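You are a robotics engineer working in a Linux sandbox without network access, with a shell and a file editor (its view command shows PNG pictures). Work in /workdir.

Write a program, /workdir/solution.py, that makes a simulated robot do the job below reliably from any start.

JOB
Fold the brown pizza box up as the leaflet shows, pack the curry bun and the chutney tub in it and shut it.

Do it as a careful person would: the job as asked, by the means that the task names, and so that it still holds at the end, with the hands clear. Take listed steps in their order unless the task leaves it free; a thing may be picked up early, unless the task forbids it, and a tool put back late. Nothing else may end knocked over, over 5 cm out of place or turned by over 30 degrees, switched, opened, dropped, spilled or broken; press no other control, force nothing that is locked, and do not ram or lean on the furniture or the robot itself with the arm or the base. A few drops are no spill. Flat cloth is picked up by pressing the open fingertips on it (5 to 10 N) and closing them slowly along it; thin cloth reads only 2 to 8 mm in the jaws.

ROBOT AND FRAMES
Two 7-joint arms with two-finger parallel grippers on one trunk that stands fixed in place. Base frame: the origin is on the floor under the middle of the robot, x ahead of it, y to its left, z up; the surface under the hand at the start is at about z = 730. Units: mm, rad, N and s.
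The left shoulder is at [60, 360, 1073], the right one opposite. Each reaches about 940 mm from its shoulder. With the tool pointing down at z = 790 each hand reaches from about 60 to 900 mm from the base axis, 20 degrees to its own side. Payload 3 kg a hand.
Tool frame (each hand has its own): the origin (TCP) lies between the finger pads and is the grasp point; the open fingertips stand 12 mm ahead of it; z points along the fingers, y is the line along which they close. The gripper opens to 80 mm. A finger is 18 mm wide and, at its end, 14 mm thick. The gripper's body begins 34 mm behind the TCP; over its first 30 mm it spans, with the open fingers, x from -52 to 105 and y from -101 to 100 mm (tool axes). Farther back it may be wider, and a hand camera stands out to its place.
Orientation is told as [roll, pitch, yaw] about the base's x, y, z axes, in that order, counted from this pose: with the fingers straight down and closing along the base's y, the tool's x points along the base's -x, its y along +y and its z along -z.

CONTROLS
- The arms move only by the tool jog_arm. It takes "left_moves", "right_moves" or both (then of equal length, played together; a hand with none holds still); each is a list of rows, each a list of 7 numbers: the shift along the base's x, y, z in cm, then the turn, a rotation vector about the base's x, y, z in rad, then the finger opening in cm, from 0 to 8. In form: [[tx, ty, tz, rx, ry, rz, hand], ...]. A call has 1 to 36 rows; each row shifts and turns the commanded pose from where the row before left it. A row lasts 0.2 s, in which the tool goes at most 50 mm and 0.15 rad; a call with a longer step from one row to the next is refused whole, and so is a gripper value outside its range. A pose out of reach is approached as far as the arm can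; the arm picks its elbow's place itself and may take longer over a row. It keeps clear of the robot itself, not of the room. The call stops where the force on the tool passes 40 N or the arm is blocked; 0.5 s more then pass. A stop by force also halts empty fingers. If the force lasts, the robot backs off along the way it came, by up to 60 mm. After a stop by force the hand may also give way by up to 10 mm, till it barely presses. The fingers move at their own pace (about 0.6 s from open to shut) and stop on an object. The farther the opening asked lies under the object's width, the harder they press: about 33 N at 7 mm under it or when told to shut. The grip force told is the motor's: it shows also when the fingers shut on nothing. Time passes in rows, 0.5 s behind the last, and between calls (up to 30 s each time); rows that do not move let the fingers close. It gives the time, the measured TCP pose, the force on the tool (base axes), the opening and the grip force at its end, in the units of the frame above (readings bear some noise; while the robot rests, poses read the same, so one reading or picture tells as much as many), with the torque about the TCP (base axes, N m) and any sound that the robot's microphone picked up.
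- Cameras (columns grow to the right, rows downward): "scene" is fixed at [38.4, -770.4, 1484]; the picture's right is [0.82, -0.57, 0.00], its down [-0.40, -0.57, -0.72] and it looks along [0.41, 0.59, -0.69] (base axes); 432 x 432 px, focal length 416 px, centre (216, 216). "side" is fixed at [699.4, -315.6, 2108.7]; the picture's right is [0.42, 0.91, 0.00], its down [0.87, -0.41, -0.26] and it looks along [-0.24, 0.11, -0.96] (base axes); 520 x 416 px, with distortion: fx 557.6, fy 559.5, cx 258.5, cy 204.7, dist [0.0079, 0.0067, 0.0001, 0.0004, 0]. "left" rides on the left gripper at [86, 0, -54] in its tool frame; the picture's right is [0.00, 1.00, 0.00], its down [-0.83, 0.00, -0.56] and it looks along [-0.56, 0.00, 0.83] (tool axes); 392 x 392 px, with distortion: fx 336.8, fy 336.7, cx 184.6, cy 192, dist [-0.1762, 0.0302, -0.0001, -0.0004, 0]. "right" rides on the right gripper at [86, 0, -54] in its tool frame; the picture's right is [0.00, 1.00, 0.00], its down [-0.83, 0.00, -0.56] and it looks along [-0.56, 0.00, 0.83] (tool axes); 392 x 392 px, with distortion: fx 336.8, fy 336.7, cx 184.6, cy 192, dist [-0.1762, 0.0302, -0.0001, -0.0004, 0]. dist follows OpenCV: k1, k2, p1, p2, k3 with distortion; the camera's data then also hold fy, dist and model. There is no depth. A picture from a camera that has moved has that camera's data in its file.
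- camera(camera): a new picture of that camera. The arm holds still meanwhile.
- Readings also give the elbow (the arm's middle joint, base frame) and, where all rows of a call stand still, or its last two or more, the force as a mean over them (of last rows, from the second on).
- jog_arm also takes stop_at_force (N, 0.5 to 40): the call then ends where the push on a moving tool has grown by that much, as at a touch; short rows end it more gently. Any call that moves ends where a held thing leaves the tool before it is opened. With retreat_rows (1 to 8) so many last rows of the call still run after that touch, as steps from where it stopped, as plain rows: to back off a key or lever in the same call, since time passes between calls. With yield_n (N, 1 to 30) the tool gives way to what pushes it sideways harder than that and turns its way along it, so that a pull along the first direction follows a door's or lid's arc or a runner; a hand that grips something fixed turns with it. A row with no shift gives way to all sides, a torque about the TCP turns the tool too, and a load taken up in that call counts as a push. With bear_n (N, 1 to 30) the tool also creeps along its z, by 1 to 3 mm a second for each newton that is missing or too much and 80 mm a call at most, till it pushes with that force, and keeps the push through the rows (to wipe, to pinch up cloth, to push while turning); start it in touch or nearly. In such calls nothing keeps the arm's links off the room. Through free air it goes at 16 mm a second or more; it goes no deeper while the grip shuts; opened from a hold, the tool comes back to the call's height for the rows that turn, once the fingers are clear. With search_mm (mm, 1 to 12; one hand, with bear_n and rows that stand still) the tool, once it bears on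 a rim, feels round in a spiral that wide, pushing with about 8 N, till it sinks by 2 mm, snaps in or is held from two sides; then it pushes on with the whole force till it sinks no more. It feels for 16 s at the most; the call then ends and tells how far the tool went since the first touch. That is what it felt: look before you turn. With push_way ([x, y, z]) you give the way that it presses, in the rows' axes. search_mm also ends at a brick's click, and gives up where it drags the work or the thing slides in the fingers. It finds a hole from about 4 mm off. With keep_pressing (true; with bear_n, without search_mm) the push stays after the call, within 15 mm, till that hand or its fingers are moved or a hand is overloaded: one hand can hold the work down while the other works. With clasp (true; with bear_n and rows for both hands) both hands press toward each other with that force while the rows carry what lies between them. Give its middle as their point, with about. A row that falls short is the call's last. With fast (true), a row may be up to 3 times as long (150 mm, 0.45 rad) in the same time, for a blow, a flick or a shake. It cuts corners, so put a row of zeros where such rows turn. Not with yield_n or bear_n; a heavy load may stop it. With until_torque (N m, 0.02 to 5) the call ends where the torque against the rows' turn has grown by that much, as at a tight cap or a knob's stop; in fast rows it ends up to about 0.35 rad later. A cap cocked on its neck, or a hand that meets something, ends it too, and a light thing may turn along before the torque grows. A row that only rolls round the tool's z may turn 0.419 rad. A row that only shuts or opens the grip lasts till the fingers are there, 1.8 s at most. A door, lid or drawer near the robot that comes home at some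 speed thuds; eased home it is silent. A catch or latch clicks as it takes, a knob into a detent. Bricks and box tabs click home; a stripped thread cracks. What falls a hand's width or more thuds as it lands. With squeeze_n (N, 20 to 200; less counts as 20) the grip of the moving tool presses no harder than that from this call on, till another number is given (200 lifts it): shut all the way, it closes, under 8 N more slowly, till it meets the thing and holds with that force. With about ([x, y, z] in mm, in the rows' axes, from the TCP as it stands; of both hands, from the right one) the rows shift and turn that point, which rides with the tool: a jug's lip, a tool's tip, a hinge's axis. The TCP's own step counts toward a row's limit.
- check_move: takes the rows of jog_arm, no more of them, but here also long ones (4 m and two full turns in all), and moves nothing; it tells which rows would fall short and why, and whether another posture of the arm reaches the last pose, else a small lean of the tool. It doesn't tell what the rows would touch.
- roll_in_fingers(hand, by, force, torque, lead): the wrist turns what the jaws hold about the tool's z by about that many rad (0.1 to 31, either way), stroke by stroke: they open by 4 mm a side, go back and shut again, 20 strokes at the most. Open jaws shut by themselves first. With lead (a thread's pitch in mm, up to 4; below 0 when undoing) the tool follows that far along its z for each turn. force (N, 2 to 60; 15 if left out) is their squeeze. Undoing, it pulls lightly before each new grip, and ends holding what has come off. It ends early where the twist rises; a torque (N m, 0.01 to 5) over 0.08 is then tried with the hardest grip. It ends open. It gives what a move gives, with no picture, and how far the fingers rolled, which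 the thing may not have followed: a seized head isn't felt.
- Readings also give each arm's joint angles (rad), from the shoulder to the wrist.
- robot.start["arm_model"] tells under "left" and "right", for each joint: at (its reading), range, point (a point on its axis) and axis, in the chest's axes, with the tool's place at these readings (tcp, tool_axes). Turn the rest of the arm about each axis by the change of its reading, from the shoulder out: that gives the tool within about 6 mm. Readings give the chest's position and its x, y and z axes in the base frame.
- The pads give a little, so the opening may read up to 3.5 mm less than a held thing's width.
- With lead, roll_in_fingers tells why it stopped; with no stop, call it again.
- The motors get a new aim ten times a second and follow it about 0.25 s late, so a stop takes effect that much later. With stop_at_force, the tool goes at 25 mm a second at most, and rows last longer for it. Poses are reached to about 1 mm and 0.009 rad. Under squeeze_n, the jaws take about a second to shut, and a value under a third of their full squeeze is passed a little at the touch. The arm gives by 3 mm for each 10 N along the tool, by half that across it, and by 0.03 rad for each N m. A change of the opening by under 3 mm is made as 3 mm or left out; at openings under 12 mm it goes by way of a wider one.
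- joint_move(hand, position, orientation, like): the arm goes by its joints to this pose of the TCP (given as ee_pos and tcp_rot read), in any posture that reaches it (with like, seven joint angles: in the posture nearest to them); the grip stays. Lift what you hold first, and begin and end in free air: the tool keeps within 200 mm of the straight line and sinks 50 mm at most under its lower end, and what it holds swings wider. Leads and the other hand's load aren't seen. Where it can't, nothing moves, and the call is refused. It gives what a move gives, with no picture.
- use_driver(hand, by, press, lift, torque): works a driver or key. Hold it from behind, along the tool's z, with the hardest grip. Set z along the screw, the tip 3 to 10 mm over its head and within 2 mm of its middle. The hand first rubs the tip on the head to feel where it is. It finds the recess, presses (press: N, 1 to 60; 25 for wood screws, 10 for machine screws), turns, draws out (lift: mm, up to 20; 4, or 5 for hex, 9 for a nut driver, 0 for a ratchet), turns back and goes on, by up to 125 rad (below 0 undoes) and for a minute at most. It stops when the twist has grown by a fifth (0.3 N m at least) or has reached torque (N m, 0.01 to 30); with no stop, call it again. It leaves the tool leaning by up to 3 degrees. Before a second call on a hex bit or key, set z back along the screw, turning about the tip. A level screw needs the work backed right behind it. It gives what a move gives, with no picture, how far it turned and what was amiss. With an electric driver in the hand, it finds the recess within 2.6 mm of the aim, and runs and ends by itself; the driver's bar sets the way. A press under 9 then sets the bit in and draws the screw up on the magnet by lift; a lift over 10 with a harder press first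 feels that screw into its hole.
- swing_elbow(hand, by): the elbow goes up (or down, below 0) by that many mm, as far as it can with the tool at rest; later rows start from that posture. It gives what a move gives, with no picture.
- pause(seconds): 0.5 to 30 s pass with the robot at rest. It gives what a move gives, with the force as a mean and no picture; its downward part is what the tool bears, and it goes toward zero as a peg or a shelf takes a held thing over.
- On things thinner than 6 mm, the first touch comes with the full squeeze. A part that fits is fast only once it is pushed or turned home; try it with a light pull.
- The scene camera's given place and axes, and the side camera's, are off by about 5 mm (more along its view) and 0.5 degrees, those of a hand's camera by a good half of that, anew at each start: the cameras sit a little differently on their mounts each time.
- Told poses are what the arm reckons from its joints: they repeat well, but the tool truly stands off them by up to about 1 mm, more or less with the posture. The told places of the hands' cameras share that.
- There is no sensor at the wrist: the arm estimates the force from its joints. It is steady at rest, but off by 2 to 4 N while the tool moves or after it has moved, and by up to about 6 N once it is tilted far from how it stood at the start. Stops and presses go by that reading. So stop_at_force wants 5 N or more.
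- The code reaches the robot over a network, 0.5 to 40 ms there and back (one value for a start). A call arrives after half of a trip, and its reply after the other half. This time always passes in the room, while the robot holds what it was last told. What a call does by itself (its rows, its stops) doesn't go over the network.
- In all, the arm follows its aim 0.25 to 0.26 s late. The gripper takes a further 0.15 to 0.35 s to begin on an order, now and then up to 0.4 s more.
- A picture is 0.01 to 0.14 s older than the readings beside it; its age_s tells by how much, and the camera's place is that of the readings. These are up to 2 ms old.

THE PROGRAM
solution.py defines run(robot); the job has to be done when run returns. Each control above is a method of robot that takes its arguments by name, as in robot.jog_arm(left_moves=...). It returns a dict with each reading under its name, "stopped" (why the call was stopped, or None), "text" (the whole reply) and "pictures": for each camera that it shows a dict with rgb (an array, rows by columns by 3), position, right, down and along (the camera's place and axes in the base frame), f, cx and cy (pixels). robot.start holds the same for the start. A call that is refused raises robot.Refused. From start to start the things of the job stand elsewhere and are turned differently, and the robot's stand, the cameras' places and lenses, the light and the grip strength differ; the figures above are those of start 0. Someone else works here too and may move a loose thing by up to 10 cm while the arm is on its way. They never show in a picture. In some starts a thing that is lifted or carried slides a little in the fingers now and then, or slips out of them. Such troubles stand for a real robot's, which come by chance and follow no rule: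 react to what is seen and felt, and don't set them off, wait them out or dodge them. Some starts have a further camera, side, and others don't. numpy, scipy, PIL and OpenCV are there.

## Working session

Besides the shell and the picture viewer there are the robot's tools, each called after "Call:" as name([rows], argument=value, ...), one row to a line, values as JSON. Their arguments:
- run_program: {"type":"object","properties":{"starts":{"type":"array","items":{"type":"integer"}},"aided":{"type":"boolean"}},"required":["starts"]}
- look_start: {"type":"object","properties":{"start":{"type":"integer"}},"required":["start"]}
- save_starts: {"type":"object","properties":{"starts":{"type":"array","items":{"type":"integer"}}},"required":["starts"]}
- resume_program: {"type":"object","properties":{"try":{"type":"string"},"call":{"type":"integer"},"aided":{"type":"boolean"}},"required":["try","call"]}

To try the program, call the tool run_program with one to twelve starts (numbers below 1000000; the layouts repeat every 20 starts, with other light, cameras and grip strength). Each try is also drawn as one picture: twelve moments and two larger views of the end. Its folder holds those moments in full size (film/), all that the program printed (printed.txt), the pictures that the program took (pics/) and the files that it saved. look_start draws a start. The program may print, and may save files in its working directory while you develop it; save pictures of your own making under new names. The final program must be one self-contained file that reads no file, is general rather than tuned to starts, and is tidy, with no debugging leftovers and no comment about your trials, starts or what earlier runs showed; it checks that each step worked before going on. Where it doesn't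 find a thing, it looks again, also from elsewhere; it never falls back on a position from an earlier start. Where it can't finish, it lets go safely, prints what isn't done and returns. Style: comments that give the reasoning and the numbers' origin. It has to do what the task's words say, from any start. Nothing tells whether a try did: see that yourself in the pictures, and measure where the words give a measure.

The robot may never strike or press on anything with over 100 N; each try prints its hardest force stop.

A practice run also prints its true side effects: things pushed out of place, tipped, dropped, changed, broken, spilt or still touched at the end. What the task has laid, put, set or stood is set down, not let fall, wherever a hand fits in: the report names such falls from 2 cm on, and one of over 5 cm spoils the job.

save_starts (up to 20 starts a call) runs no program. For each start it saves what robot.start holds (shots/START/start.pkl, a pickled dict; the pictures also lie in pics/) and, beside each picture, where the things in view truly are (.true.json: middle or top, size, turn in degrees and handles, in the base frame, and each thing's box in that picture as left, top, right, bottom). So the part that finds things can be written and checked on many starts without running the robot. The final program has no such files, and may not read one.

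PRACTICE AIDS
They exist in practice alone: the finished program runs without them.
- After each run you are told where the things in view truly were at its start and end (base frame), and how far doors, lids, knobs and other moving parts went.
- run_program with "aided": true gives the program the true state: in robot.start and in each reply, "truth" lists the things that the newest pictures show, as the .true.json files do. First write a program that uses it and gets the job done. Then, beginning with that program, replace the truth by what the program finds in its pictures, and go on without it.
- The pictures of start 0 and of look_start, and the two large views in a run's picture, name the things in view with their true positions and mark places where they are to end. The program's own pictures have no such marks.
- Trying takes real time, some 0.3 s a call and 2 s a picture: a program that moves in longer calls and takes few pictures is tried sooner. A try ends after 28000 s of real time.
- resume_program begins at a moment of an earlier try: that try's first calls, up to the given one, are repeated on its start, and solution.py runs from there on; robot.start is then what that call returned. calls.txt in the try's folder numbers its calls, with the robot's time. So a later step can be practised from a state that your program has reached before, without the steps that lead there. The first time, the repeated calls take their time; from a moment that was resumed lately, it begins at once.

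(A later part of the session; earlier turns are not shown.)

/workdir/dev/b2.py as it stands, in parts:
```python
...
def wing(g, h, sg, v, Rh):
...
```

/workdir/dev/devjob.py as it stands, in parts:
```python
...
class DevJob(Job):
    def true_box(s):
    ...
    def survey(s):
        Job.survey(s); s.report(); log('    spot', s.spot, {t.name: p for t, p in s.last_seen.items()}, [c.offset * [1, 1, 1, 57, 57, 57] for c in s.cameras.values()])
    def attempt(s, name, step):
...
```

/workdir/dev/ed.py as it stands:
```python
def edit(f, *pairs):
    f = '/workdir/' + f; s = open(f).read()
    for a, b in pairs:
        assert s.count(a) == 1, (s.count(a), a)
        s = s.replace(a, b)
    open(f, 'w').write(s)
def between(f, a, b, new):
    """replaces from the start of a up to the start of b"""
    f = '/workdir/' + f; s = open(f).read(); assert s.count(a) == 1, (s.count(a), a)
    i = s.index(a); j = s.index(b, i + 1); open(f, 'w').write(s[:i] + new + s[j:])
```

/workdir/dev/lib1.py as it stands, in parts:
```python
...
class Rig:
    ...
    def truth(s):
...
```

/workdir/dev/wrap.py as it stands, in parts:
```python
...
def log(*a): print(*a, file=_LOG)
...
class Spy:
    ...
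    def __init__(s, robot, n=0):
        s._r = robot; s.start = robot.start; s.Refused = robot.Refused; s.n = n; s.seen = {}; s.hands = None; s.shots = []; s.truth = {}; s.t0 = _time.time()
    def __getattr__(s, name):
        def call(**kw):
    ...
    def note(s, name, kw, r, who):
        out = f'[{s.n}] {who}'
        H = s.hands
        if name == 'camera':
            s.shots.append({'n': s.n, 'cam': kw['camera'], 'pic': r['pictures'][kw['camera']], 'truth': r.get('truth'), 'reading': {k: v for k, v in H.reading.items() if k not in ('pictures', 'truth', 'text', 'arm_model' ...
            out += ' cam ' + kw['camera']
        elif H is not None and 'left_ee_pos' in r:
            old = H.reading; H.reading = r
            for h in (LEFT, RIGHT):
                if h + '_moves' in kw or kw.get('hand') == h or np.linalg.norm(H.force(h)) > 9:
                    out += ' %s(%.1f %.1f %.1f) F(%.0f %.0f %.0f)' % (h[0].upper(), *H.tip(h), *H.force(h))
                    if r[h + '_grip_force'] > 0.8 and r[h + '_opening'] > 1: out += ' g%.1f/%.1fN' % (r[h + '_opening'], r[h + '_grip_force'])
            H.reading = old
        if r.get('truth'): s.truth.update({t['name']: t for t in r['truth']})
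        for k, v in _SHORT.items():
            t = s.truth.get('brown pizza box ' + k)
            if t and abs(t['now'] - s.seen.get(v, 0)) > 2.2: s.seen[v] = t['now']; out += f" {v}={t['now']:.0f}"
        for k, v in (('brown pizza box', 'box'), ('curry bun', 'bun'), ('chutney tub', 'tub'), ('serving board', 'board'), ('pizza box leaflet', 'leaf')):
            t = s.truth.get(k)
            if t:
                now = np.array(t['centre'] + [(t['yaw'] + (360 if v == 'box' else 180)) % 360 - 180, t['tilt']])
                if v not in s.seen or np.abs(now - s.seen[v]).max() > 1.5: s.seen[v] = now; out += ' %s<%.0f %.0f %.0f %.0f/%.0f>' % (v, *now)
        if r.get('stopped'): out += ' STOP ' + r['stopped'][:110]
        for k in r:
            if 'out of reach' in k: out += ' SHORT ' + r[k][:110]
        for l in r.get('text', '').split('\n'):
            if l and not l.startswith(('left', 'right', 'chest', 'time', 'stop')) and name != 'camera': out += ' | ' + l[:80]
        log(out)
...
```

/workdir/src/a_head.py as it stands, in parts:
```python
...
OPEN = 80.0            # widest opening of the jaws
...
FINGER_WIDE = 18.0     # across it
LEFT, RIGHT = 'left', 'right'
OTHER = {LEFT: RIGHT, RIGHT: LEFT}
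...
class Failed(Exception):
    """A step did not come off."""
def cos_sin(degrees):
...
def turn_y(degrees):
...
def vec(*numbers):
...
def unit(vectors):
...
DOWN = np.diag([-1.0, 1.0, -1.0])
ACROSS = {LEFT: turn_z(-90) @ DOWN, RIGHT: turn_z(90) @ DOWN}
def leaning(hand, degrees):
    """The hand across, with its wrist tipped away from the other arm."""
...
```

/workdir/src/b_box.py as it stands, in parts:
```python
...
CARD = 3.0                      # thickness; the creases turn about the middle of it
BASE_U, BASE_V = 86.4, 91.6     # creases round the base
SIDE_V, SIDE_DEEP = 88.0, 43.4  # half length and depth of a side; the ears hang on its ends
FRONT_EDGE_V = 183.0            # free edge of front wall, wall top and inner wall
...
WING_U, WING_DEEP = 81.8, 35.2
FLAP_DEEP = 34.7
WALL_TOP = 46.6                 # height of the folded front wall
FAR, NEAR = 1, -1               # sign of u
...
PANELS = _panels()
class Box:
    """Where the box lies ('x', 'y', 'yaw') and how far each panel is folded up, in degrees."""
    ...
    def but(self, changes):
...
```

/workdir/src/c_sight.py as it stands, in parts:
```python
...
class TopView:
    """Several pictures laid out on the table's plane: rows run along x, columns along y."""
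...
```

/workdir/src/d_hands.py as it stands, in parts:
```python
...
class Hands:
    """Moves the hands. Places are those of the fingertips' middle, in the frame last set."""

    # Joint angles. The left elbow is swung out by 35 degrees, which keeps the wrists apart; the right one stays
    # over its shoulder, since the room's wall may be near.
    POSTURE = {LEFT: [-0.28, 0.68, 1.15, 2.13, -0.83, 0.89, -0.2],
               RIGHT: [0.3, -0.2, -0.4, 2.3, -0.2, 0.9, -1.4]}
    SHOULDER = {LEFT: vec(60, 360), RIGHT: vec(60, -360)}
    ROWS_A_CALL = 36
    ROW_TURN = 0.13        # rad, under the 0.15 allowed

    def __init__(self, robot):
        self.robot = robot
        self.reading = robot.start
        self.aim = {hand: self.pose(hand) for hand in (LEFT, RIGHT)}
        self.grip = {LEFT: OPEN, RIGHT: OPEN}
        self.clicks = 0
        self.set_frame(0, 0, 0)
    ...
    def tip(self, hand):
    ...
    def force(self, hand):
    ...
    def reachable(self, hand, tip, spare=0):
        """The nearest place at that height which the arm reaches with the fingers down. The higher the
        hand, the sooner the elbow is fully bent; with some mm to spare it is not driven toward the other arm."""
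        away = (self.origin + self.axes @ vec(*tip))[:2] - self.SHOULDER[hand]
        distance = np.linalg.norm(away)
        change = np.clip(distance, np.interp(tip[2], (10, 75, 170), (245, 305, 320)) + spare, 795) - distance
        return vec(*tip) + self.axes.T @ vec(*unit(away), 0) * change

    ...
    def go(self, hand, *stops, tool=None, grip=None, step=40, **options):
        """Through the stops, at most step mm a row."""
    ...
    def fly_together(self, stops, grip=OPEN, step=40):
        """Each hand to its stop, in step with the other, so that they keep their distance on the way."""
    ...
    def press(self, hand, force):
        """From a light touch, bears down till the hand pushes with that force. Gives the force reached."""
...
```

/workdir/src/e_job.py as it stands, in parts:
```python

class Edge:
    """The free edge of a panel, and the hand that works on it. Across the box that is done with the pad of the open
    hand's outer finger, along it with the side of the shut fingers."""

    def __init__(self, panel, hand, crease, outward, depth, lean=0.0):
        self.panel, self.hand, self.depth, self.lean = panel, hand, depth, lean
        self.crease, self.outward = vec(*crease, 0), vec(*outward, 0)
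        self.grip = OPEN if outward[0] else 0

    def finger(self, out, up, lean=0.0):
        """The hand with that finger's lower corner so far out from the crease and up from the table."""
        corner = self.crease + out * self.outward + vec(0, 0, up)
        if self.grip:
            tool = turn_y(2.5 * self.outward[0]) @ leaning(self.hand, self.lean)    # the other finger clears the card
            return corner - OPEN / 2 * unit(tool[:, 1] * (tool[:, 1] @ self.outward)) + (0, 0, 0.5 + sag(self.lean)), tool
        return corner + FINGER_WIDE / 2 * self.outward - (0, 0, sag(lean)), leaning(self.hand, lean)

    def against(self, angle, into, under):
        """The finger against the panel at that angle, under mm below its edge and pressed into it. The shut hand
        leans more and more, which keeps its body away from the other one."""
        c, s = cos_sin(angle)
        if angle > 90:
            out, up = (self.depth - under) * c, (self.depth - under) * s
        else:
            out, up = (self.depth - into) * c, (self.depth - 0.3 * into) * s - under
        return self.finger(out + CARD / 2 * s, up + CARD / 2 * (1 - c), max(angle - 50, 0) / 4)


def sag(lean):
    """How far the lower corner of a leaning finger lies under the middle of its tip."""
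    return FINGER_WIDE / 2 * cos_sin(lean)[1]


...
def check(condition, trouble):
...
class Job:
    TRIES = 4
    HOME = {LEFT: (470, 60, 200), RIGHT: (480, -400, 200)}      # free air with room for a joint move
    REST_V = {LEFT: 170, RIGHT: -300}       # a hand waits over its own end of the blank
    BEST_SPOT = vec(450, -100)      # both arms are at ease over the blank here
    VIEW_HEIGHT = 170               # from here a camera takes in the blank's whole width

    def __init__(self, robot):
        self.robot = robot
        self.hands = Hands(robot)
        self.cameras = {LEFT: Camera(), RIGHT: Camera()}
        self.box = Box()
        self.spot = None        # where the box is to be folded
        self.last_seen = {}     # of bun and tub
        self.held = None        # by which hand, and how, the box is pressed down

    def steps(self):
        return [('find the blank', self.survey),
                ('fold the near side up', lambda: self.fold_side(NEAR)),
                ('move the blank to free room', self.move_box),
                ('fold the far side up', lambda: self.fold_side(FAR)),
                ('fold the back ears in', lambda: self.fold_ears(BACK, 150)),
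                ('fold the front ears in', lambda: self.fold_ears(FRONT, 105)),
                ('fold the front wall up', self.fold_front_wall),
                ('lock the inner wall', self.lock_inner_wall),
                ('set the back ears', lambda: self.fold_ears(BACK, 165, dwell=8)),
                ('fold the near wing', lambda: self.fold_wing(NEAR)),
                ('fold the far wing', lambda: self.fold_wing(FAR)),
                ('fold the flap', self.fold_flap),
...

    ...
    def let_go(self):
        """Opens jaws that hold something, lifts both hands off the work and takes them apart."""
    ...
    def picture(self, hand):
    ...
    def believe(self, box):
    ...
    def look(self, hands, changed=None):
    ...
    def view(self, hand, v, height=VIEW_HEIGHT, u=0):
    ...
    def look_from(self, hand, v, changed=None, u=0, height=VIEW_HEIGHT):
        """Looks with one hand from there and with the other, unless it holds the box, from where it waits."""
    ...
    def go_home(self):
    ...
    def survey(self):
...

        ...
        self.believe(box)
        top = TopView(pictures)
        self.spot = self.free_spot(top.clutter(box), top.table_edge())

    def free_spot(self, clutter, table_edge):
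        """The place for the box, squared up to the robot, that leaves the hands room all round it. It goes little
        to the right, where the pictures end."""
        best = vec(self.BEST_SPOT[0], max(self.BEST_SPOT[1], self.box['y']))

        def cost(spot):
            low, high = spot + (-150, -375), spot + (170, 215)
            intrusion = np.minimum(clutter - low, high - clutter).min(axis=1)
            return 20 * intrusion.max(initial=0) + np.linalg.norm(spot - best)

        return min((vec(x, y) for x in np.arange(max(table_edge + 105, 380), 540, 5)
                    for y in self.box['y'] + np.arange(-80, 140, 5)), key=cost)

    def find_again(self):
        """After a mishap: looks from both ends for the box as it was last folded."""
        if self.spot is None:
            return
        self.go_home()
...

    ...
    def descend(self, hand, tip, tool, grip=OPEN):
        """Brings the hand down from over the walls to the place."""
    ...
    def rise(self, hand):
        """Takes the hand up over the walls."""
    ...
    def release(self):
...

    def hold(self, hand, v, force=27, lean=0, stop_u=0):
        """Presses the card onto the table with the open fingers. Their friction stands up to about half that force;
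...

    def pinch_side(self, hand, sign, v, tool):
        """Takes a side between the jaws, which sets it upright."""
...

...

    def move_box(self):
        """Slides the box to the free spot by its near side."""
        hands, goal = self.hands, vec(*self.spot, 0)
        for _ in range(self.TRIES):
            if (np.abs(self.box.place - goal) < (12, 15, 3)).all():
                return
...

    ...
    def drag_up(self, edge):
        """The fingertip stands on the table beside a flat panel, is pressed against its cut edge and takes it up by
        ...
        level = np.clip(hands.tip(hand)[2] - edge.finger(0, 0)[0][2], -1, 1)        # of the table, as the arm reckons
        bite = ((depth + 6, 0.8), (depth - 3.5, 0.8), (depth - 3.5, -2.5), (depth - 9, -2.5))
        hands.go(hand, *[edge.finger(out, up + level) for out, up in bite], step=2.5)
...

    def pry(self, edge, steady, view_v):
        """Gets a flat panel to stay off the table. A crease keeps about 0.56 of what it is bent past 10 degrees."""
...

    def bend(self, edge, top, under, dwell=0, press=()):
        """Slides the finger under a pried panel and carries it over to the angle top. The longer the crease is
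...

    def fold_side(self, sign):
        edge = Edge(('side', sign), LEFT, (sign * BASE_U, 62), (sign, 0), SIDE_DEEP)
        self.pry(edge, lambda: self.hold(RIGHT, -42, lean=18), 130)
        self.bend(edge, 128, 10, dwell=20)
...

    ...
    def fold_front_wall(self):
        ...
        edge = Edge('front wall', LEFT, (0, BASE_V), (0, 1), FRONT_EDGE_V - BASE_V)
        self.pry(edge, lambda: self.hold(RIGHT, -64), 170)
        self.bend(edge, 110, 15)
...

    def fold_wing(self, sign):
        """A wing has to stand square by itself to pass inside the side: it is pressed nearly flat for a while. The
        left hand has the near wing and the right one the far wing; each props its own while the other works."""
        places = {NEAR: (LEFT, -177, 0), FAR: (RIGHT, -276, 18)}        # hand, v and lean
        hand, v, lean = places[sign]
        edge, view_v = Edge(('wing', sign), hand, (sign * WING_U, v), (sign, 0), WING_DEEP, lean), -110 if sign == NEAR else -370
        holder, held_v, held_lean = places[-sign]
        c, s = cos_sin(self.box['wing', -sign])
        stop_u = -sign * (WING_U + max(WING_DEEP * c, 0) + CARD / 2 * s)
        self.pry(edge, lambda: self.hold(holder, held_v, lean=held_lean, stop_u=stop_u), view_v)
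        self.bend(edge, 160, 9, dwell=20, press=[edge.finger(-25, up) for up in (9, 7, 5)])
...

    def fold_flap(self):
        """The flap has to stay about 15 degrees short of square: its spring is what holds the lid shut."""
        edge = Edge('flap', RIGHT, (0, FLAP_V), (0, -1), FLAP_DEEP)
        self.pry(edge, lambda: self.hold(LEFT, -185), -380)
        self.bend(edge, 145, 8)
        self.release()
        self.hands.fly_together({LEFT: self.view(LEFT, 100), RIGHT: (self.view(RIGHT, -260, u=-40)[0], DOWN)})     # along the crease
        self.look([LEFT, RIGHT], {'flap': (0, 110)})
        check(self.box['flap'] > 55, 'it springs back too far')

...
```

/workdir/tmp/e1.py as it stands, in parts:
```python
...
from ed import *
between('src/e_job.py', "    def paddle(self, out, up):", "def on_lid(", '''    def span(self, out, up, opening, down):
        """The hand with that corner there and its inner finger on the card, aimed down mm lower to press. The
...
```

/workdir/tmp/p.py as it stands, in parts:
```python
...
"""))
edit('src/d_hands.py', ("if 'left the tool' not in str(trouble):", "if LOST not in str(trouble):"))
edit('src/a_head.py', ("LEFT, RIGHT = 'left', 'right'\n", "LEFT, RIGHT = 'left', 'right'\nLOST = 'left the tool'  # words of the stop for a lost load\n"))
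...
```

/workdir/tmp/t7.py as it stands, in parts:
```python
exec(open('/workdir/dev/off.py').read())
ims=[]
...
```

```bash
cd /workdir; cat > tmp/e2.py <<'EOF'
import sys; sys.path.insert(0, '/workdir/dev')
from ed import *
edit('src/d_hands.py', ('''    # Joint angles. The left elbow is swung out by 35 degrees, which keeps the wrists apart; the right one stays
    # over its shoulder, since the room's wall may be near.
''', '''    # Joint angles. With the elbows swung out the hands can work 100 mm apart; the right one goes only half
    # as far as the left, since the room's wall may be near.
'''), ("RIGHT: [0.3, -0.2, -0.4, 2.3, -0.2, 0.9, -1.4]}", "RIGHT: [1.06, -0.62, -1.02, 2.48, -0.75, 0.99, -0.89]}"))
between('src/e_job.py', 'class Edge:', 'def sag(lean)', '''class Edge:
    """The free edge of a panel, and the hand that works on it. Across the box that is done with the pad of the open
    hand's outer finger, along it with the side of the shut fingers. A slanted edge is pushed square to itself: by
    slant mm along v for each mm inward."""

    def __init__(self, panel, hand, crease, outward, depth, slant=0.0):
        self.panel, self.hand, self.depth, self.slant = panel, hand, depth, slant
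        self.crease, self.outward = vec(*crease, 0), vec(*outward, 0)
        self.facing = unit(self.outward + (0, slant, 0))
        self.grip = OPEN if outward[0] else 0

    def finger(self, out, up, into=0.0, lean=0.0):
        """The hand with that finger's lower corner so far out from the crease and up from the table."""
        corner = self.crease + out * self.outward + vec(0, -self.slant * into, up)
        if self.grip:
            tool = turn_y(2.5 * self.outward[0]) @ ACROSS[self.hand]    # the other finger clears the card
            return corner - OPEN / 2 * unit(tool[:, 1] * (tool[:, 1] @ self.outward)) + (0, 0, 0.5), tool
        return corner + FINGER_WIDE / 2 * self.outward - (0, 0, sag(lean)), leaning(self.hand, lean)

    def against(self, angle, into, under):
        """The finger against the panel at that angle, under mm below its edge and pressed into it. The shut hand
        leans more and more, which keeps its body away from the other one."""
        c, s = cos_sin(angle)
        into *= self.facing @ self.outward
        if angle > 90:
            out, up = (self.depth - under) * c, (self.depth - under) * s
        else:
            out, up = (self.depth - into) * c, (self.depth - 0.3 * into) * s - under
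        return self.finger(out + CARD / 2 * s, up + CARD / 2 * (1 - c), into, max(angle - 50, 0) / 4)


''')
between('src/e_job.py', '    def hold(self, hand', '    def pinch_side', '''    def hold(self, hand, v, force=27):
        """Presses the card onto the table with the open fingers. Their friction stands up to nearly that force
        where the push points at them, and to about half of it where it passes 110 mm aside."""
        hands = self.hands
        if self.held != (hand, v):
            self.release()
            self.look_from(hand, v, height=90)
            u = np.clip(self.view(hand, v, 90)[0][0], 0, 22)       # off the middle where the arm is cramped
            self.descend(hand, (u, v, 12), ACROSS[hand])
            hands.go(hand, (u, v, 4.5), (u, v, 1), step=2.5)
            self.held = hand, v
        check(hands.press(hand, force) > force / 2, 'the holding hand meets nothing')

''')
between('src/e_job.py', '        bite = ((depth + 6, 0.8)', '    def pry(', '''        bite = [edge.against(0, into, -level - up) for into, up in ((-6, 0.8), (3.5, 0.8), (3.5, -2.5), (9, -2.5))]
        hands.go(hand, *bite, step=2.5)
        into = 9 + np.clip((21 - hands.force(hand) @ edge.facing) / 2.5, -3, 4)     # the arms give 1 mm for 2.5 N
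        hands.go(hand, edge.against(0, into, 2.5 - level), step=2.5)
        hands.go(hand, *[edge.against(angle, into + angle / 20, 2.5 - level) for angle in range(6, 49, 7)], step=8)
        hands.go(hand, edge.finger(depth + 10, 35), step=20)
        self.rise(hand)

''')
between('src/e_job.py', '    def pry(', '    def bend(', '''    def pry(self, edge, held_v, view_v):
        """Gets a flat panel to stay off the table. A crease keeps about 0.56 of what it is bent past 10 degrees."""
        for _ in range(6):
            self.hold(OTHER[edge.hand], held_v)
            if self.box[edge.panel] > 6:
                return
            self.drag_up(edge)
            self.look_from(edge.hand, view_v, {edge.panel: (0, 28)})
        raise Failed('its edge does not come off the table')

''')
edit('src/e_job.py',
 ("(sign * BASE_U, 62), (sign, 0), SIDE_DEEP)\n        self.pry(edge, lambda: self.hold(RIGHT, -42, lean=18), 130)", "(sign * BASE_U, 53), (sign, 0), SIDE_DEEP)\n        self.pry(edge, -53, 130)"),
 ("self.pry(edge, lambda: self.hold(RIGHT, -64), 170)", "self.pry(edge, -64, 170)"),
 ("self.pry(edge, lambda: self.hold(LEFT, -185), -380)", "self.pry(edge, -185, -380)"),
 ("""        self.hands.fly_together({LEFT: self.view(LEFT, 100), RIGHT: (self.view(RIGHT, -260, u=-40)[0], DOWN)})     # along the crease
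        self.look([LEFT, RIGHT], {'flap': (0, 110)})
        check(self.box['flap'] > 55,""", """        self.look_from(RIGHT, -380, {'flap': (0, 110)}, u=75)
        check(self.box['flap'] > 50,"""),
 ("('move the blank to free room', self.move_box),", "('move the blank to free room', lambda: self.move_box(FRONT_EDGE_V + 32)),"),
 ("                ('fold the near wing',", "                ('bring the lid within reach', lambda: self.move_box(BASE_V + 40, WING_WORK)),\n                ('fold the near wing',"),
)
between('src/e_job.py', '    def fold_wing(', '    def fold_flap', '''    def fold_wing(self, sign):
        """A wing has to stand square by itself to pass inside the side: it is pressed nearly flat for a while. Being
        short, it takes a harder push than a side; at its slanted shoulder that push points at the holding hand."""
        edge = Edge(('wing', sign), LEFT, (sign * WING_U, SHOULDER_V), (sign, 0), SHOULDER_DEEP, SHOULDER_SLANT)
        self.pry(edge, -268, -100)
        self.bend(edge, 160, 9, dwell=20, press=[edge.finger(-23, up, 12) for up in (9, 7, 5)])
        self.look_from(LEFT, -100, {edge.panel: (0, 110)}, u=75 * sign)
        check(self.box[edge.panel] > 82, 'it springs back too far')

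''')
edit('src/b_box.py', ("FLAP_DEEP = 34.7\n", "SHOULDER_V, SHOULDER_DEEP, SHOULDER_SLANT = -161.0, 30.8, 0.55     # where a finger meets a wing's slanted edge\nFLAP_DEEP = 34.7\n"))
between('src/e_job.py', "        top = TopView(pictures)\n", "    def find_again", '''        top = TopView(pictures)
        self.room = top.clutter(box), top.table_edge()

    def free_spot(self, front):
        """The place for the box, squared up to the robot, that leaves the hands room all round it, as far as v = front,
        and lets the left one reach the far wing. It goes little to the right, where the pictures end."""
        clutter, table_edge = self.room
        best = vec(self.BEST_SPOT[0], max(self.BEST_SPOT[1], self.box['y']))

        def cost(spot):
            low, high = spot + (-150, -375), spot + (170, front)
            intrusion = np.minimum(clutter - low, high - clutter).min(axis=1)
            too_far = np.linalg.norm(spot + (85, SHOULDER_V - 8) - Hands.SHOULDER[LEFT]) - Hands.REACH
            return 20 * intrusion.max(initial=0) + (30 if self.box['front wall'] else 2) * max(too_far, 0) + np.linalg.norm(spot - best)

        return min((vec(x, y) for x in np.arange(max(table_edge + 105, 380), 540, 5)
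                    for y in self.box['y'] + np.arange(-80, 160, 5)), key=cost)

''')
edit('src/e_job.py', ("self.move_box(FRONT_EDGE_V + 32)", "self.move_box(FRONT_EDGE_V + 32)"), ("self.move_box(BASE_V + 40, WING_WORK)", "self.move_box(BASE_V + 60)"),
 ("        self.spot = None        # where the box is to be folded\n", "        self.room = None        # what stands about on the table, and where its edge is\n"),
 ("        if self.spot is None:\n", "        if self.room is None:\n"),
 ('''    def move_box(self):
        """Slides the box to the free spot by its near side."""
        hands, goal = self.hands, vec(*self.spot, 0)
''', '''    def move_box(self, front):
        """Slides the box to the free spot by its near side."""
        hands, goal = self.hands, vec(*self.free_spot(front), 0)
'''),
 ("(np.abs(self.box.place - goal) < (12, 15, 3)).all()", "(np.abs(self.box.place - goal) < (12, 12, 3)).all()"))
edit('src/d_hands.py', ("    ROWS_A_CALL = 36\n", "    REACH = 790             # from the shoulder, level, with the fingers down on the table\n    ROWS_A_CALL = 36\n"),
  ("(245, 305, 320)) + spare, 795)", "(245, 305, 320)) + spare, self.REACH + 5)"))
edit('dev/devjob.py', ("log('    spot', s.spot, {", "log('    spot', s.free_spot(215), 'edge', s.room[1], {"))
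edit('dev/wrap.py', ("        if r.get('truth'): s.truth", "        if 'right_elbow' in r and r['right_elbow'][1] < s.low - 15: s.low = r['right_elbow'][1]; out += ' ELBOW %.0f' % s.low\n        if r.get('truth'): s.truth"), ("s.t0 = _time.time()\n", "s.t0 = _time.time(); s.low = -540\n"))
EOF
python3 tmp/e2.py; sed -n '/def go_home/,/def survey/p' src/e_job.py; ./sm 062_start1 | cut -c1-260 | head -60
```

```text
    def go_home(self):
        hands = self.hands
        hands.set_frame(0, 0, 0)
        hands.fly_together({hand: hands.reachable(hand, (*hands.tip(hand)[:2], 200)) for hand in self.HOME})
        hands.fly_together(self.HOME)
        for hand, place in self.HOME.items():
            hands.take_posture(hand, place, ACROSS[hand])
        hands.set_frame(*self.box.place)

    def survey(self):
--- 062_start1
== find the blank t=0
== fold the near side up t=17
== move the blank to free room t=69
== fold the far side up t=89
== fold the back ears in t=152
== fold the front ears in t=177
== fold the front wall up t=201
== lock the inner wall t=228
== move the tray within reach t=278
== set the back ears t=278
== fold the near wing t=320
== fold the far wing t=409;!! fold the far wing Failed('its edge does not come off the table')
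== fold the flap t=525;[270] hold SHORT row 1 (row 1: the arm is stretched; ;!! fold the flap Failed('left : row 1 (row 1: the arm is stretched; ;[286] hold SHORT row 7 (row 7: the arm is stretched; ;!! fold the flap Failed('left : row 7 (row 7: the arm is str
--- 062_start10
== find the blank t=0
== fold the near side up t=16;[21] pry SHORT row 1 (row 1: the arm would meet the other arm; ;!! fold the near side up Failed('left : row 1 (row 1: the arm would meet the other arm; 
== move the blank to free room t=92;[52] release SHORT row 2 (row 2: the arm would meet the robot's body; ;!! move the blank to free room Failed("right : row 2 (row 2: the arm would meet the robot's body; ;[56] let_go SHORT row 3 (row 3: the arm would meet the
--- 062_start13
== find the blank t=0
== fold the near side up t=17;[31] pry Rs=13 STOP row 7 (right hand): F 40 N ;!! fold the near side up Failed('row 7 (right hand): F 40 N 
== move the blank to free room t=102
== fold the far side up t=121
== fold the back ears in t=171
== fold the front ears in t=196
== fold the front wall up t=220
== lock the inner wall t=260
== move the tray within reach t=309
== set the back ears t=309
== fold the near wing t=350;!! fold the near wing Failed('its edge does not come off the table');!! fold the near wing Failed('its edge does not come off the table');!! fold the near wing Failed('its edge does not come off the table');
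```

```bash
cd /workdir; cat > tmp/e2.py <<'EOF'
import sys; sys.path.insert(0, '/workdir/dev')
from ed import *
edit('src/e_job.py',
 ("def free_spot(self, front):", "def free_spot(self, front, reach):"),
 ("Hands.SHOULDER[LEFT]) - Hands.REACH\n", "Hands.SHOULDER[LEFT]) - reach\n"),
 ("(30 if self.box['front wall'] else 2) * max(too_far, 0)", "30 * max(too_far, 0)"),
 ("and lets the left one reach the far wing.", "and has the far wing within that reach of the left shoulder."),
 ("def move_box(self, front):", "def move_box(self, front, reach=np.inf):"),
 ("self.free_spot(front), 0)", "self.free_spot(front, reach), 0)"),
 ("self.move_box(BASE_V + 60)", "self.move_box(BASE_V + 60, Hands.REACH - 20)"),
 ("BEST_SPOT = vec(450, -100) ", "BEST_SPOT = vec(440, -75)  "),
 ("""        hands.fly_together({hand: hands.reachable(hand, (*hands.tip(hand)[:2], 200)) for hand in self.HOME})
        hands.fly_together(self.HOME)
""", """        try:
            hands.fly_together({hand: hands.reachable(hand, (*hands.tip(hand)[:2], 200)) for hand in self.HOME})
            hands.fly_together(self.HOME)
        except Failed:      # an arm at the end of a joint's range gets out of it by the joint move, if it is high enough
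            if min(hands.tip(hand)[2] for hand in self.HOME) < 100:
                raise
"""))
edit('src/d_hands.py', ("REACH = 790 ", "REACH = 795 "), ("self.REACH + 5)", "self.REACH)"))
edit('dev/devjob.py', ("s.free_spot(215)", "s.free_spot(215, 9999), s.free_spot(152, 775)"))
EOF
python3 tmp/e2.py
cat > tmp/study5.py <<'EOF'

def _setup(self):
    self.robot.truth.update({t['name']: t for t in self.robot.start['truth']})
    self.believe(Box(zip(Box.PLACE, self.true_box().place))); self.go_home()
    self.hands.fly_together({LEFT: self.view(LEFT, 170), RIGHT: self.view(RIGHT, -300)}); self.picture(RIGHT)
def _look(self, hands, changed=None):
    T = self.true_box(); self.believe(T.but({k: 0.0 for k in PANELS if abs(T[k]) < 2.5}))
DevJob.look = _look
def _soft(self, f):
    try: f()
    except Failed as e: log('!!', e); self.let_go(); self.go_home(); self.look(())
Job.steps = lambda self: [('setup', lambda: _setup(self))] + [(n, lambda f=f: _soft(self, f)) for n, f in (
    ('near wing', lambda: self.fold_wing(NEAR)), ('far wing', lambda: self.fold_wing(FAR)), ('flap', self.fold_flap))]
EOF
./mk tries=1 extra=tmp/study5.py
```

```text
(no output)
```

Call:
run_program(starts=[18,3,12], aided=true)

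```text
start 18: the program ran to its end; ended at 106 s after 68 calls; force stops 3, the hardest at 41 N; side effects: none; picture: runs/086_start18/film.png
truly, at the start (base frame, mm): brown pizza box middle [423.0, 32.0, 732.0], turned -178.0 degrees; curry bun middle [452.0, 289.0, 757.0], turned 120.0 degrees; brown pizza box inside top [423.0, 31.0, 733.0], turned -178.0 degrees; chutney tub middle [547.0, 345.0, 757.0], turned 120.0 degrees; pizza box leaflet middle [665.0, -155.0, 863.0], turned -92.0 degrees; brown pizza box left back ear middle [535.0, -76.0, 731.0], turned to 0.0 degrees (shut 90.0, open 0.0); serving board middle [487.0, 310.0, 736.0], turned 120.0 degrees; brown pizza box left side middle [531.0, 37.0, 731.0], turned to 0.0 degrees (shut 90.0, open 0.0); brown pizza box left lid wing middle [530.0, -188.0, 731.0], turned to 0.0 degrees (shut 90.0, open 0.0); brown pizza box back wall middle [427.0, -81.0, 731.0], turned to 0.0 degrees (shut 90.0, open 0.0); brown pizza box inner wall middle [417.0, 195.0, 731.0], turned to -0.0 degrees (shut 90.0, open 0.0); brown pizza box left front ear middle [526.0, 152.0, 732.0], turned to -0.0 degrees (shut 90.0, open 0.0); brown pizza box wall top middle [418.0, 171.0, 732.0], turned to -0.0 degrees (shut 90.0, open 0.0); brown pizza box lid middle [432.0, -189.0, 731.0], turned to 0.0 degrees (shut 90.0, open 0.0); brown pizza box front wall middle [419.0, 146.0, 732.0], turned to 0.0 degrees (shut 90.0, open 0.0); teal t-shirt middle [472.0, 690.0, 752.0], its own corners (two of the hem, then the upper outer ends) [[421.0, 667.0, 733.0], [476.0, 696.0, 732.0], [504.0, 628.0, 731.0], [428.0, 805.0, 731.0]], the middle of its top edge [517.0, 725.0, 732.0], 22% lying open
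truly, at the end (base frame, mm): brown pizza box middle [438.0, 31.0, 732.0], turned -176.0 degrees; curry bun middle [456.0, 287.0, 757.0], turned 122.0 degrees; brown pizza box inside top [438.0, 30.0, 733.0], turned -176.0 degrees; chutney tub middle [549.0, 346.0, 757.0], turned 122.0 degrees; brown pizza box left side middle [545.0, 39.0, 732.0], turned to 0.0 degrees (shut 90.0, open 0.0); brown pizza box front wall middle [430.0, 144.0, 732.0], turned to 0.0 degrees (shut 90.0, open 0.0); brown pizza box lid flap middle [460.0, -293.0, 732.0], turned to 0.8 degrees (shut 90.0, open 0.0); brown pizza box left front ear middle [537.0, 154.0, 732.0], turned to 0.0 degrees (shut 90.0, open 0.0); brown pizza box wall top middle [428.0, 169.0, 732.0], turned to -0.0 degrees (shut 90.0, open 0.0); brown pizza box inner wall middle [426.0, 193.0, 732.0], turned to -0.0 degrees (shut 90.0, open 0.0); brown pizza box back wall middle [445.0, -82.0, 732.0], turned to -0.1 degrees (shut 90.0, open 0.0); brown pizza box right side middle [330.0, 24.0, 732.0], turned to 0.0 degrees (shut 90.0, open 0.0); brown pizza box left back ear middle [553.0, -74.0, 732.0], turned to 0.0 degrees (shut 90.0, open 0.0); brown pizza box right front ear middle [322.0, 139.0, 732.0], turned to 0.0 degrees (shut 90.0, open 0.0); brown pizza box right back ear middle [338.0, -89.0, 732.0], turned to 0.0 degrees (shut 90.0, open 0.0); brown pizza box lid middle [453.0, -190.0, 731.0], turned to 0.1 degrees (shut 90.0, open 0.0)
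truly, parts that move: brown pizza box left back ear turns from 90 (shut) to 0 (open) degrees: 0 at the start, 0 to 0 on the way, 0 at the end; brown pizza box left side turns from 90 (shut) to 0 (open) degrees: 0 at the start, 0 to 0 on the way, 0 at the end; brown pizza box left lid wing turns from 90 (shut) to 0 (open) degrees: 0 at the start, 0 to 0.2 on the way, 0.2 at the end; brown pizza box back wall turns from 90 (shut) to 0 (open) degrees: 0 at the start, -0.1 to 0 on the way, -0.1 at the end; brown pizza box inner wall turns from 90 (shut) to 0 (open) degrees: -0 at the start, -0 to -0 on the way, -0 at the end; brown pizza box left front ear turns from 90 (shut) to 0 (open) degrees: -0 at the start, -0 to -0 on the way, 0 at the end; brown pizza box wall top turns from 90 (shut) to 0 (open) degrees: -0 at the start, -0 to -0 on the way, -0 at the end; brown pizza box lid turns from 90 (shut) to 0 (open) degrees: 0 at the start, 0 to 0.1 on the way, 0.1 at the end
The box is folded, packed and shut.

start 3: the program ran to its end; ended at 28 s after 19 calls; force stops 0; side effects: none; picture: runs/086_start3/film.png
truly, at the start (base frame, mm): brown pizza box middle [376.0, -83.0, 731.0], turned 171.0 degrees; curry bun middle [407.0, 176.0, 757.0], turned 140.0 degrees; brown pizza box inside top [376.0, -85.0, 733.0], turned 171.0 degrees; chutney tub middle [478.0, 260.0, 757.0], turned 140.0 degrees; pizza box leaflet middle [676.0, -199.0, 863.0], turned -96.0 degrees; serving board middle [433.0, 206.0, 736.0], turned 140.0 degrees; brown pizza box left back ear middle [465.0, -211.0, 731.0], turned to 0.0 degrees (shut 90.0, open 0.0); brown pizza box left side middle [483.0, -100.0, 731.0], turned to -0.0 degrees (shut 90.0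, open 0.0); brown pizza box left lid wing middle [438.0, -320.0, 731.0], turned to 0.0 degrees (shut 90.0, open 0.0); brown pizza box inner wall middle [401.0, 78.0, 731.0], turned to 0.0 degrees (shut 90.0, open 0.0); brown pizza box wall top middle [398.0, 54.0, 731.0], turned to -0.0 degrees (shut 90.0, open 0.0); hand mill leaflet middle [927.0, -370.0, 863.0], turned -90.0 degrees; brown pizza box front wall middle [394.0, 29.0, 732.0], turned to -0.0 degrees (shut 90.0, open 0.0); brown pizza box back wall middle [358.0, -195.0, 731.0], turned to 0.0 degrees (shut 90.0, open 0.0); brown pizza box left front ear middle [501.0, 14.0, 732.0], turned to -0.0 degrees (shut 90.0, open 0.0); brown pizza box right front ear middle [287.0, 48.0, 732.0], turned to -0.0 degrees (shut 90.0, open 0.0)
truly, at the end (base frame, mm): brown pizza box middle [376.0, -83.0, 732.0], turned 171.0 degrees; curry bun middle [407.0, 176.0, 757.0], turned 140.0 degrees; brown pizza box inside top [376.0, -85.0, 733.0], turned 171.0 degrees; chutney tub middle [478.0, 260.0, 757.0], turned 140.0 degrees; brown pizza box lid flap middle [324.0, -404.0, 732.0], turned to 0.3 degrees (shut 90.0, open 0.0); brown pizza box right side middle [269.0, -66.0, 732.0], turned to -0.0 degrees (shut 90.0, open 0.0); brown pizza box lid middle [341.0, -302.0, 731.0], turned to 0.0 degrees (shut 90.0, open 0.0); brown pizza box left lid wing middle [438.0, -320.0, 732.0], turned to 0.2 degrees (shut 90.0, open 0.0); brown pizza box right back ear middle [251.0, -177.0, 732.0], turned to -0.0 degrees (shut 90.0, open 0.0); brown pizza box back wall middle [358.0, -195.0, 732.0], turned to -0.0 degrees (shut 90.0, open 0.0); brown pizza box right front ear middle [288.0, 48.0, 732.0], turned to 0.0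 degrees (shut 90.0, open 0.0); brown pizza box front wall middle [394.0, 29.0, 732.0], turned to 0.0 degrees (shut 90.0, open 0.0); brown pizza box right lid wing middle [243.0, -289.0, 732.0], turned to 0.3 degrees (shut 90.0, open 0.0); brown pizza box left side middle [483.0, -101.0, 732.0], turned to 0.0 degrees (shut 90.0, open 0.0); brown pizza box wall top middle [398.0, 53.0, 732.0], turned to -0.0 degrees (shut 90.0, open 0.0); brown pizza box left back ear middle [464.0, -212.0, 732.0], turned to 0.0 degrees (shut 90.0, open 0.0)
truly, parts that move: brown pizza box left back ear turns from 90 (shut) to 0 (open) degrees: 0 at the start, 0 to 0 on the way, 0 at the end; brown pizza box left side turns from 90 (shut) to 0 (open) degrees: -0 at the start, -0 to -0 on the way, 0 at the end; brown pizza box left lid wing turns from 90 (shut) to 0 (open) degrees: 0 at the start, 0 to 0.2 on the way, 0.2 at the end; brown pizza box inner wall turns from 90 (shut) to 0 (open) degrees: 0 at the start, 0 to 0 on the way, -0 at the end; brown pizza box wall top turns from 90 (shut) to 0 (open) degrees: -0 at the start, -0 to -0 on the way, -0 at the end; brown pizza box front wall turns from 90 (shut) to 0 (open) degrees: -0 at the start, -0 to -0 on the way, 0 at the end; brown pizza box back wall turns from 90 (shut) to 0 (open) degrees: 0 at the start, -0.1 to 0 on the way, -0 at the end; brown pizza box left front ear turns from 90 (shut) to 0 (open) degrees: -0 at the start, -0 to -0 on the way, 0 at the end
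A hand could not draw back: right hand out of reach, approached as far as the arm can: row 1 (row 1: the arm would meet the other arm; short by 19.0 mm and 0.0 rad)
A hand could not draw back: right hand out of reach, approached as far as the arm can: row 1 (row 1: the arm would meet the other arm; short by 19.0 mm and 0.0 rad)
A hand could not draw back: right hand out of reach, approached as far as the arm can: row 1 (row 1: the arm would meet the other arm; short by 18.0 mm and 0.0 rad)
A hand could not draw back: right hand out of reach, approached as far as the arm can: row 1 (row 1: the arm would meet the other arm; short by 18.0 mm and 0.0 rad)
Could not near wing: right hand out of reach, approached as far as the arm can: row 1 (row 1: the arm would meet the other arm; short by 36.0 mm and 0.0 rad)
A hand could not draw back: right hand out of reach, approached as far as the arm can: row 1 (row 1: the arm would meet the other arm; short by 18.0 mm and 0.0 rad)
A hand could not draw back: right hand out of reach, approached as far as the arm can: row 1 (row 1: the arm would meet the other arm; short by 18.0 mm and 0.0 rad)
Not done: near wing; far wing; flap

start 12: the program ran to its end; ended at 103 s after 65 calls; force stops 3, the hardest at 41 N; side effects: none; picture: runs/086_start12/film.png
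truly, at the start (base frame, mm): brown pizza box middle [425.0, -134.0, 731.0], turned 177.0 degrees; curry bun middle [390.0, 137.0, 757.0], turned 112.0 degrees; brown pizza box inside top [425.0, -135.0, 733.0], turned 177.0 degrees; chutney tub middle [492.0, 179.0, 756.0], turned 112.0 degrees; pizza box leaflet middle [728.0, -242.0, 863.0], turned -90.0 degrees; brown pizza box left lid wing middle [513.0, -362.0, 731.0], turned to 0.0 degrees (shut 90.0, open 0.0); brown pizza box left back ear middle [528.0, -251.0, 731.0], turned to 0.0 degrees (shut 90.0, open 0.0); brown pizza box lid middle [415.0, -355.0, 731.0], turned to 0.0 degrees (shut 90.0, open 0.0); brown pizza box back wall middle [420.0, -247.0, 731.0], turned to -0.0 degrees (shut 90.0, open 0.0); brown pizza box left side middle [533.0, -139.0, 731.0], turned to 0.0 degrees (shut 90.0, open 0.0); brown pizza box lid flap middle [410.0, -458.0, 731.0], turned to 0.0 degrees (shut 90.0, open 0.0); serving board middle [427.0, 152.0, 736.0], turned 112.0 degrees; brown pizza box right lid wing middle [316.0, -353.0, 731.0], turned to 0.0 degrees (shut 90.0, open 0.0); brown pizza box right back ear middle [312.0, -241.0, 731.0], turned to 0.0 degrees (shut 90.0, open 0.0); brown pizza box left front ear middle [539.0, -24.0, 731.0], turned to -0.0 degrees (shut 90.0, open 0.0); brown pizza box inner wall middle [433.0, 29.0, 731.0], turned to 0.0 degrees (shut 90.0, open 0.0)
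truly, at the end (base frame, mm): brown pizza box middle [454.0, -137.0, 731.0], turned 179.0 degrees; curry bun middle [390.0, 137.0, 757.0], turned 112.0 degrees; brown pizza box inside top [454.0, -139.0, 733.0], turned 179.0 degrees; chutney tub middle [492.0, 179.0, 756.0], turned 112.0 degrees; brown pizza box inner wall middle [457.0, 25.0, 732.0], turned to -0.0 degrees (shut 90.0, open 0.0); brown pizza box lid middle [449.0, -358.0, 731.0], turned to 0.0 degrees (shut 90.0, open 0.0); brown pizza box wall top middle [457.0, 1.0, 732.0], turned to -0.0 degrees (shut 90.0, open 0.0); brown pizza box lid flap middle [447.0, -462.0, 732.0], turned to 0.8 degrees (shut 90.0, open 0.0); brown pizza box left lid wing middle [548.0, -363.0, 732.0], turned to 0.2 degrees (shut 90.0, open 0.0); brown pizza box front wall middle [456.0, -24.0, 732.0], turned to 0.0 degrees (shut 90.0, open 0.0); serving board middle [427.0, 152.0, 736.0], turned 112.0 degrees; brown pizza box right lid wing middle [359.0, -359.0, 746.0], turned to 60.8 degrees (shut 90.0, open 0.0); brown pizza box left front ear middle [564.0, -24.0, 732.0], turned to 0.0 degrees (shut 90.0, open 0.0); brown pizza box right front ear middle [348.0, -20.0, 732.0], turned to 0.0 degrees (shut 90.0, open 0.0); brown pizza box back wall middle [451.0, -250.0, 731.0], turned to -0.0 degrees (shut 90.0, open 0.0); brown pizza box left back ear middle [559.0, -252.0, 732.0], turned to 0.0 degrees (shut 90.0, open 0.0)
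truly, parts that move: brown pizza box left lid wing turns from 90 (shut) to 0 (open) degrees: 0 at the start, 0 to 0.2 on the way, 0.2 at the end; brown pizza box left back ear turns from 90 (shut) to 0 (open) degrees: 0 at the start, 0 to 0 on the way, 0 at the end; brown pizza box lid turns from 90 (shut) to 0 (open) degrees: 0 at the start, 0 to 0.1 on the way, 0 at the end; brown pizza box back wall turns from 90 (shut) to 0 (open) degrees: -0 at the start, -0.1 to -0 on the way, -0 at the end; brown pizza box left side turns from 90 (shut) to 0 (open) degrees: 0 at the start, 0 to 0 on the way, 0 at the end; brown pizza box lid flap turns from 90 (shut) to 0 (open) degrees: 0 at the start, 0 to 0.8 on the way, 0.8 at the end; brown pizza box right lid wing turns from 90 (shut) to 0 (open) degrees: 0 at the start, 0 to 87 on the way, 60.8 at the end; brown pizza box right back ear turns from 90 (shut) to 0 (open) degrees: 0 at the start, 0 to 0 on the way, 0 at the end
A hand could not draw back: stopped in row 1 (right hand): the force on the tool passed its limit at 40 N (the readings are from after the stop); the commanded pose is now the measured one
The box is folded, packed and shut.
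```

```bash
cd /workdir; for s in 18 12; do echo ---- $s; ./lg 086_start$s | sed -E 's/stopped in //; s/\(the readings.*//; s/the force on the tool passed its limit at/F/' | grep -vE "^\[[0-9]+\] (look_from|rise|go_home|take_posture|lift)[^S]*$|^!!" | cut -c1-170 | head -32; done; ./lg 086_start3 | head -14 | cut -c1-200
```

```text
---- 18
== setup t=0 elbows [array([  30.,  353., 1398.]), array([ 245., -268., 1326.])]
[5] logged L(0.5 170.5 169.5) F(0 1 -0) R(-0.1 -301.2 169.5) F(1 -1 0)
== near wing t=10 elbows [array([ 137.,  472., 1370.]), array([ 110., -479., 1373.])]
[8] descend R(-0.6 -267.5 12.0) F(1 0 0)
[9] hold R(0.1 -268.6 3.4) F(-0 0 7)
[10] press R(0.1 -268.6 3.1) F(-4 -3 26)
[11] descend L(-80.3 -161.0 10.7) F(-0 1 1) R(0.1 -268.6 3.1) F(-3 -3 26)
[12] drag_up L(-78.2 -161.1 1.9) F(0 2 4) R(0.1 -268.6 3.1) F(-3 -3 26)
[13] drag_up L(-70.5 -163.0 1.8) F(-15 13 11) R(0.8 -268.7 2.9) F(0 -4 25)
[14] drag_up L(-70.3 -163.1 1.8) F(-15 13 11) R(1.0 -268.8 2.9) F(1 -4 25)
[15] drag_up L(-63.4 -163.8 17.7) F(-15 10 -0) R(3.4 -269.8 2.9) F(7 -5 25) Rw=31 box<427 31 732 2/0> bun<455 288 757 122/0> tub<549 345 757 122/0>
[16] drag_up L(-82.2 -161.1 37.6) F(0 1 0) R(3.4 -269.8 2.9) F(7 -5 25) Rw=9
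[19] descend L(-80.1 -160.6 10.6) F(0 0 1) R(-0.6 -268.5 2.9) F(6 -4 26)
[20] bend L(-28.4 -168.9 18.5) F(-1 2 5) Rw=126 box<430 31 732 2/0> STOP row 22 (left hand): F 41 N 
== far wing t=44 elbows [array([ 194.,  367., 1371.]), array([  78., -520., 1357.])]
[28] descend R(-0.2 -268.6 11.4) F(-0 -1 0)
[29] hold R(0.6 -267.8 3.1) F(-1 -1 7)
[30] press R(0.7 -267.8 2.9) F(-3 -3 22)
[31] press R(0.7 -267.8 2.8) F(-4 -4 29)
[32] descend L(79.9 -162.5 42.6) F(1 1 -1) leaf<678 -154 863 -92/0> STOP row 15 (left hand): F 40 N 
== flap t=61 elbows [array([ 195.,  367., 1370.]), array([  77., -521., 1357.])]
[40] descend L(-0.6 -184.8 12.1) F(1 1 -1)
[41] hold L(0.2 -185.0 3.2) F(0 3 5)
[42] press L(0.5 -185.5 2.9) F(-1 7 20) bun<457 287 757 122/0>
[43] press L(0.5 -185.5 2.8) F(-2 9 24)
[44] press L(0.5 -185.5 2.8) F(-3 10 26)
[45] descend L(0.6 -185.6 2.8) F(-4 10 26) R(-0.6 -358.0 8.6) F(2 -0 2)
[46] drag_up L(0.6 -185.6 2.8) F(-2 10 26) R(-0.1 -357.5 0.3) F(-2 -2 7)
[47] drag_up L(0.6 -185.6 2.8) F(-3 10 27) R(0.7 -352.0 0.5) F(-1 -24 7)
[48] drag_up L(0.6 -185.6 2.8) F(-3 11 26) R(0.7 -352.0 0.5) F(-2 -22 7)
[49] drag_up L(0.7 -185.3 2.8) F(-3 10 27) R(0.7 -334.5 22.8) F(1 -0 -1)
[50] drag_up L(0.8 -185.4 2.8) F(-3 10 26) R(0.1 -361.0 35.4) F(1 1 0)
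---- 12
== setup t=0 elbows [array([ 117.,  339., 1394.]), array([ 164., -353., 1383.])]
[5] logged L(0.7 170.2 169.8) F(2 -0 2) R(0.3 -299.6 169.7) F(-0 1 -0)
== near wing t=9 elbows [array([ 208.,  358., 1364.]), array([  15., -532., 1347.])]
[8] descend R(0.7 -267.1 12.0) F(1 1 -0)
[9] hold R(-0.2 -268.8 2.8) F(1 -1 9)
[10] press R(-0.2 -268.8 2.5) F(-2 -2 25)
[11] descend L(-80.1 -160.4 10.8) F(3 -0 2) R(-0.1 -268.7 2.6) F(-1 -2 25)
[12] drag_up L(-78.1 -160.2 2.0) F(2 1 5) R(-0.1 -268.7 2.5) F(-1 -2 25)
[13] drag_up L(-70.2 -163.2 1.3) F(-10 9 8) R(0.3 -268.9 2.6) F(1 -3 24)
[14] drag_up L(-68.4 -164.9 1.3) F(-12 10 8) R(1.8 -270.4 2.6) F(5 -6 24) box<427 -135 732 -3/0>
[15] drag_up L(-62.3 -164.7 17.0) F(-13 10 -1) R(2.8 -270.8 2.7) F(10 -7 22) Rw=30 box<431 -136 732 -3/0>
[16] drag_up L(-81.6 -159.9 36.7) F(2 -1 0) R(2.4 -270.2 2.7) F(7 -5 23) Rw=9
[19] press R(-2.9 -268.4 2.6) F(5 -6 30)
[20] descend L(-79.1 -160.7 10.6) F(2 -1 2) R(-3.0 -268.3 2.6) F(5 -6 30)
[21] bend L(-31.4 -168.7 18.2) F(-1 1 2) Rw=87 box<444 -136 732 -3/0> STOP row 22 (left hand): F 41 N 
== far wing t=46 elbows [array([ 196.,  368., 1370.]), array([  77., -521., 1357.])]
[29] descend R(0.6 -268.2 11.4) F(0 0 1)
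[30] hold R(-0.1 -268.3 2.8) F(-0 0 6)
[31] press R(-0.0 -268.2 2.5) F(-3 -1 23)
[32] press R(-0.0 -268.2 2.5) F(-3 -1 26)
[33] descend L(72.5 -151.1 44.1) F(1 -0 -0) R(-0.0 -268.2 2.5) F(-3 -1 26) SHORT row 14 (row 14: the arm is stretched; short by 16.0 mm and 0.0 rad)
[34] open_up R(-0.1 -268.0 4.2) F(1 1 0)
== flap t=65 elbows [array([ 196.,  367., 1370.]), array([  77., -520., 1357.])]
[42] descend L(-0.6 -185.3 11.6) F(0 0 1)
[43] hold L(0.3 -185.6 2.6) F(0 -0 5)
[44] press L(0.5 -185.9 2.2) F(-2 1 15)
[45] press L(0.6 -186.2 2.1) F(-4 5 22)
[46] press L(0.9 -186.6 2.1) F(-5 6 24)
[47] press L(0.9 -186.7 2.1) F(-3 5 25)
[48] descend L(0.9 -186.7 2.1) F(-3 4 25) R(-0.1 -357.6 7.6) F(1 1 1) ELBOW -592
[49] drag_up L(0.9 -186.8 2.1) F(-3 4 25) R(0.4 -357.9 0.0) F(-0 -1 6)
[50] drag_up L(1.0 -186.8 2.1) F(-3 5 25) R(0.1 -351.7 0.0) F(0 -20 7)
== setup t=0 elbows [array([ -17.,  358., 1390.]), array([ 176., -334., 1377.])]
[1] go_home L(433.3 282.0 200.7) F(-4 2 2) R(623.1 -222.7 200.0) F(1 -1 0) box<376 -83 731 -9/0> bun<407 176 757 140/0> tub<478 260 757 140/0> board<433 206 736 140/0> leaf<676 -199 863 -96/0>
[2] go_home L(471.0 59.8 199.9) F(-1 1 -0) R(479.3 -399.2 199.9) F(2 -2 -0)
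[3] take_posture L(469.9 60.5 200.2) F(-3 -0 -1)
[4] take_posture R(480.5 -399.7 199.7) F(2 -0 -0)
[5] logged L(-0.1 169.8 169.6) F(-2 0 2) R(79.5 -294.3 170.2) F(1 0 -1)
== near wing t=10 elbows [array([ 165.,  381., 1382.]), array([  31., -521., 1356.])]
[7] look_from L(0.3 169.7 169.8) F(-4 1 0) R(61.9 -255.3 89.8) F(1 -0 0)
[8] descend R(21.8 -267.6 12.7) F(2 -0 0)
[9] hold R(21.7 -267.7 3.5) F(1 0 11)
[10] press R(21.8 -267.7 3.3) F(3 -0 33)
[11] descend L(-59.7 -76.3 97.9) F(-3 2 -0) STOP stopped in row 11 (right hand): the arm was blocked (forearm on the other arm); the commanded pose is now the  SHORT row 10 (row 10: the arm would meet
!! left hand out of reach, approached as far as the arm can: row 10 (row 10: the arm would meet the other arm; short by 27.0 mm and 0.0 rad)
[12] lift L(-60.3 -77.2 98.2) F(-4 3 0) R(21.9 -267.7 3.6) F(2 1 6) SHORT row 1 (row 1: the arm would meet the other arm; short by 19.0 mm and 0.0 rad)
```

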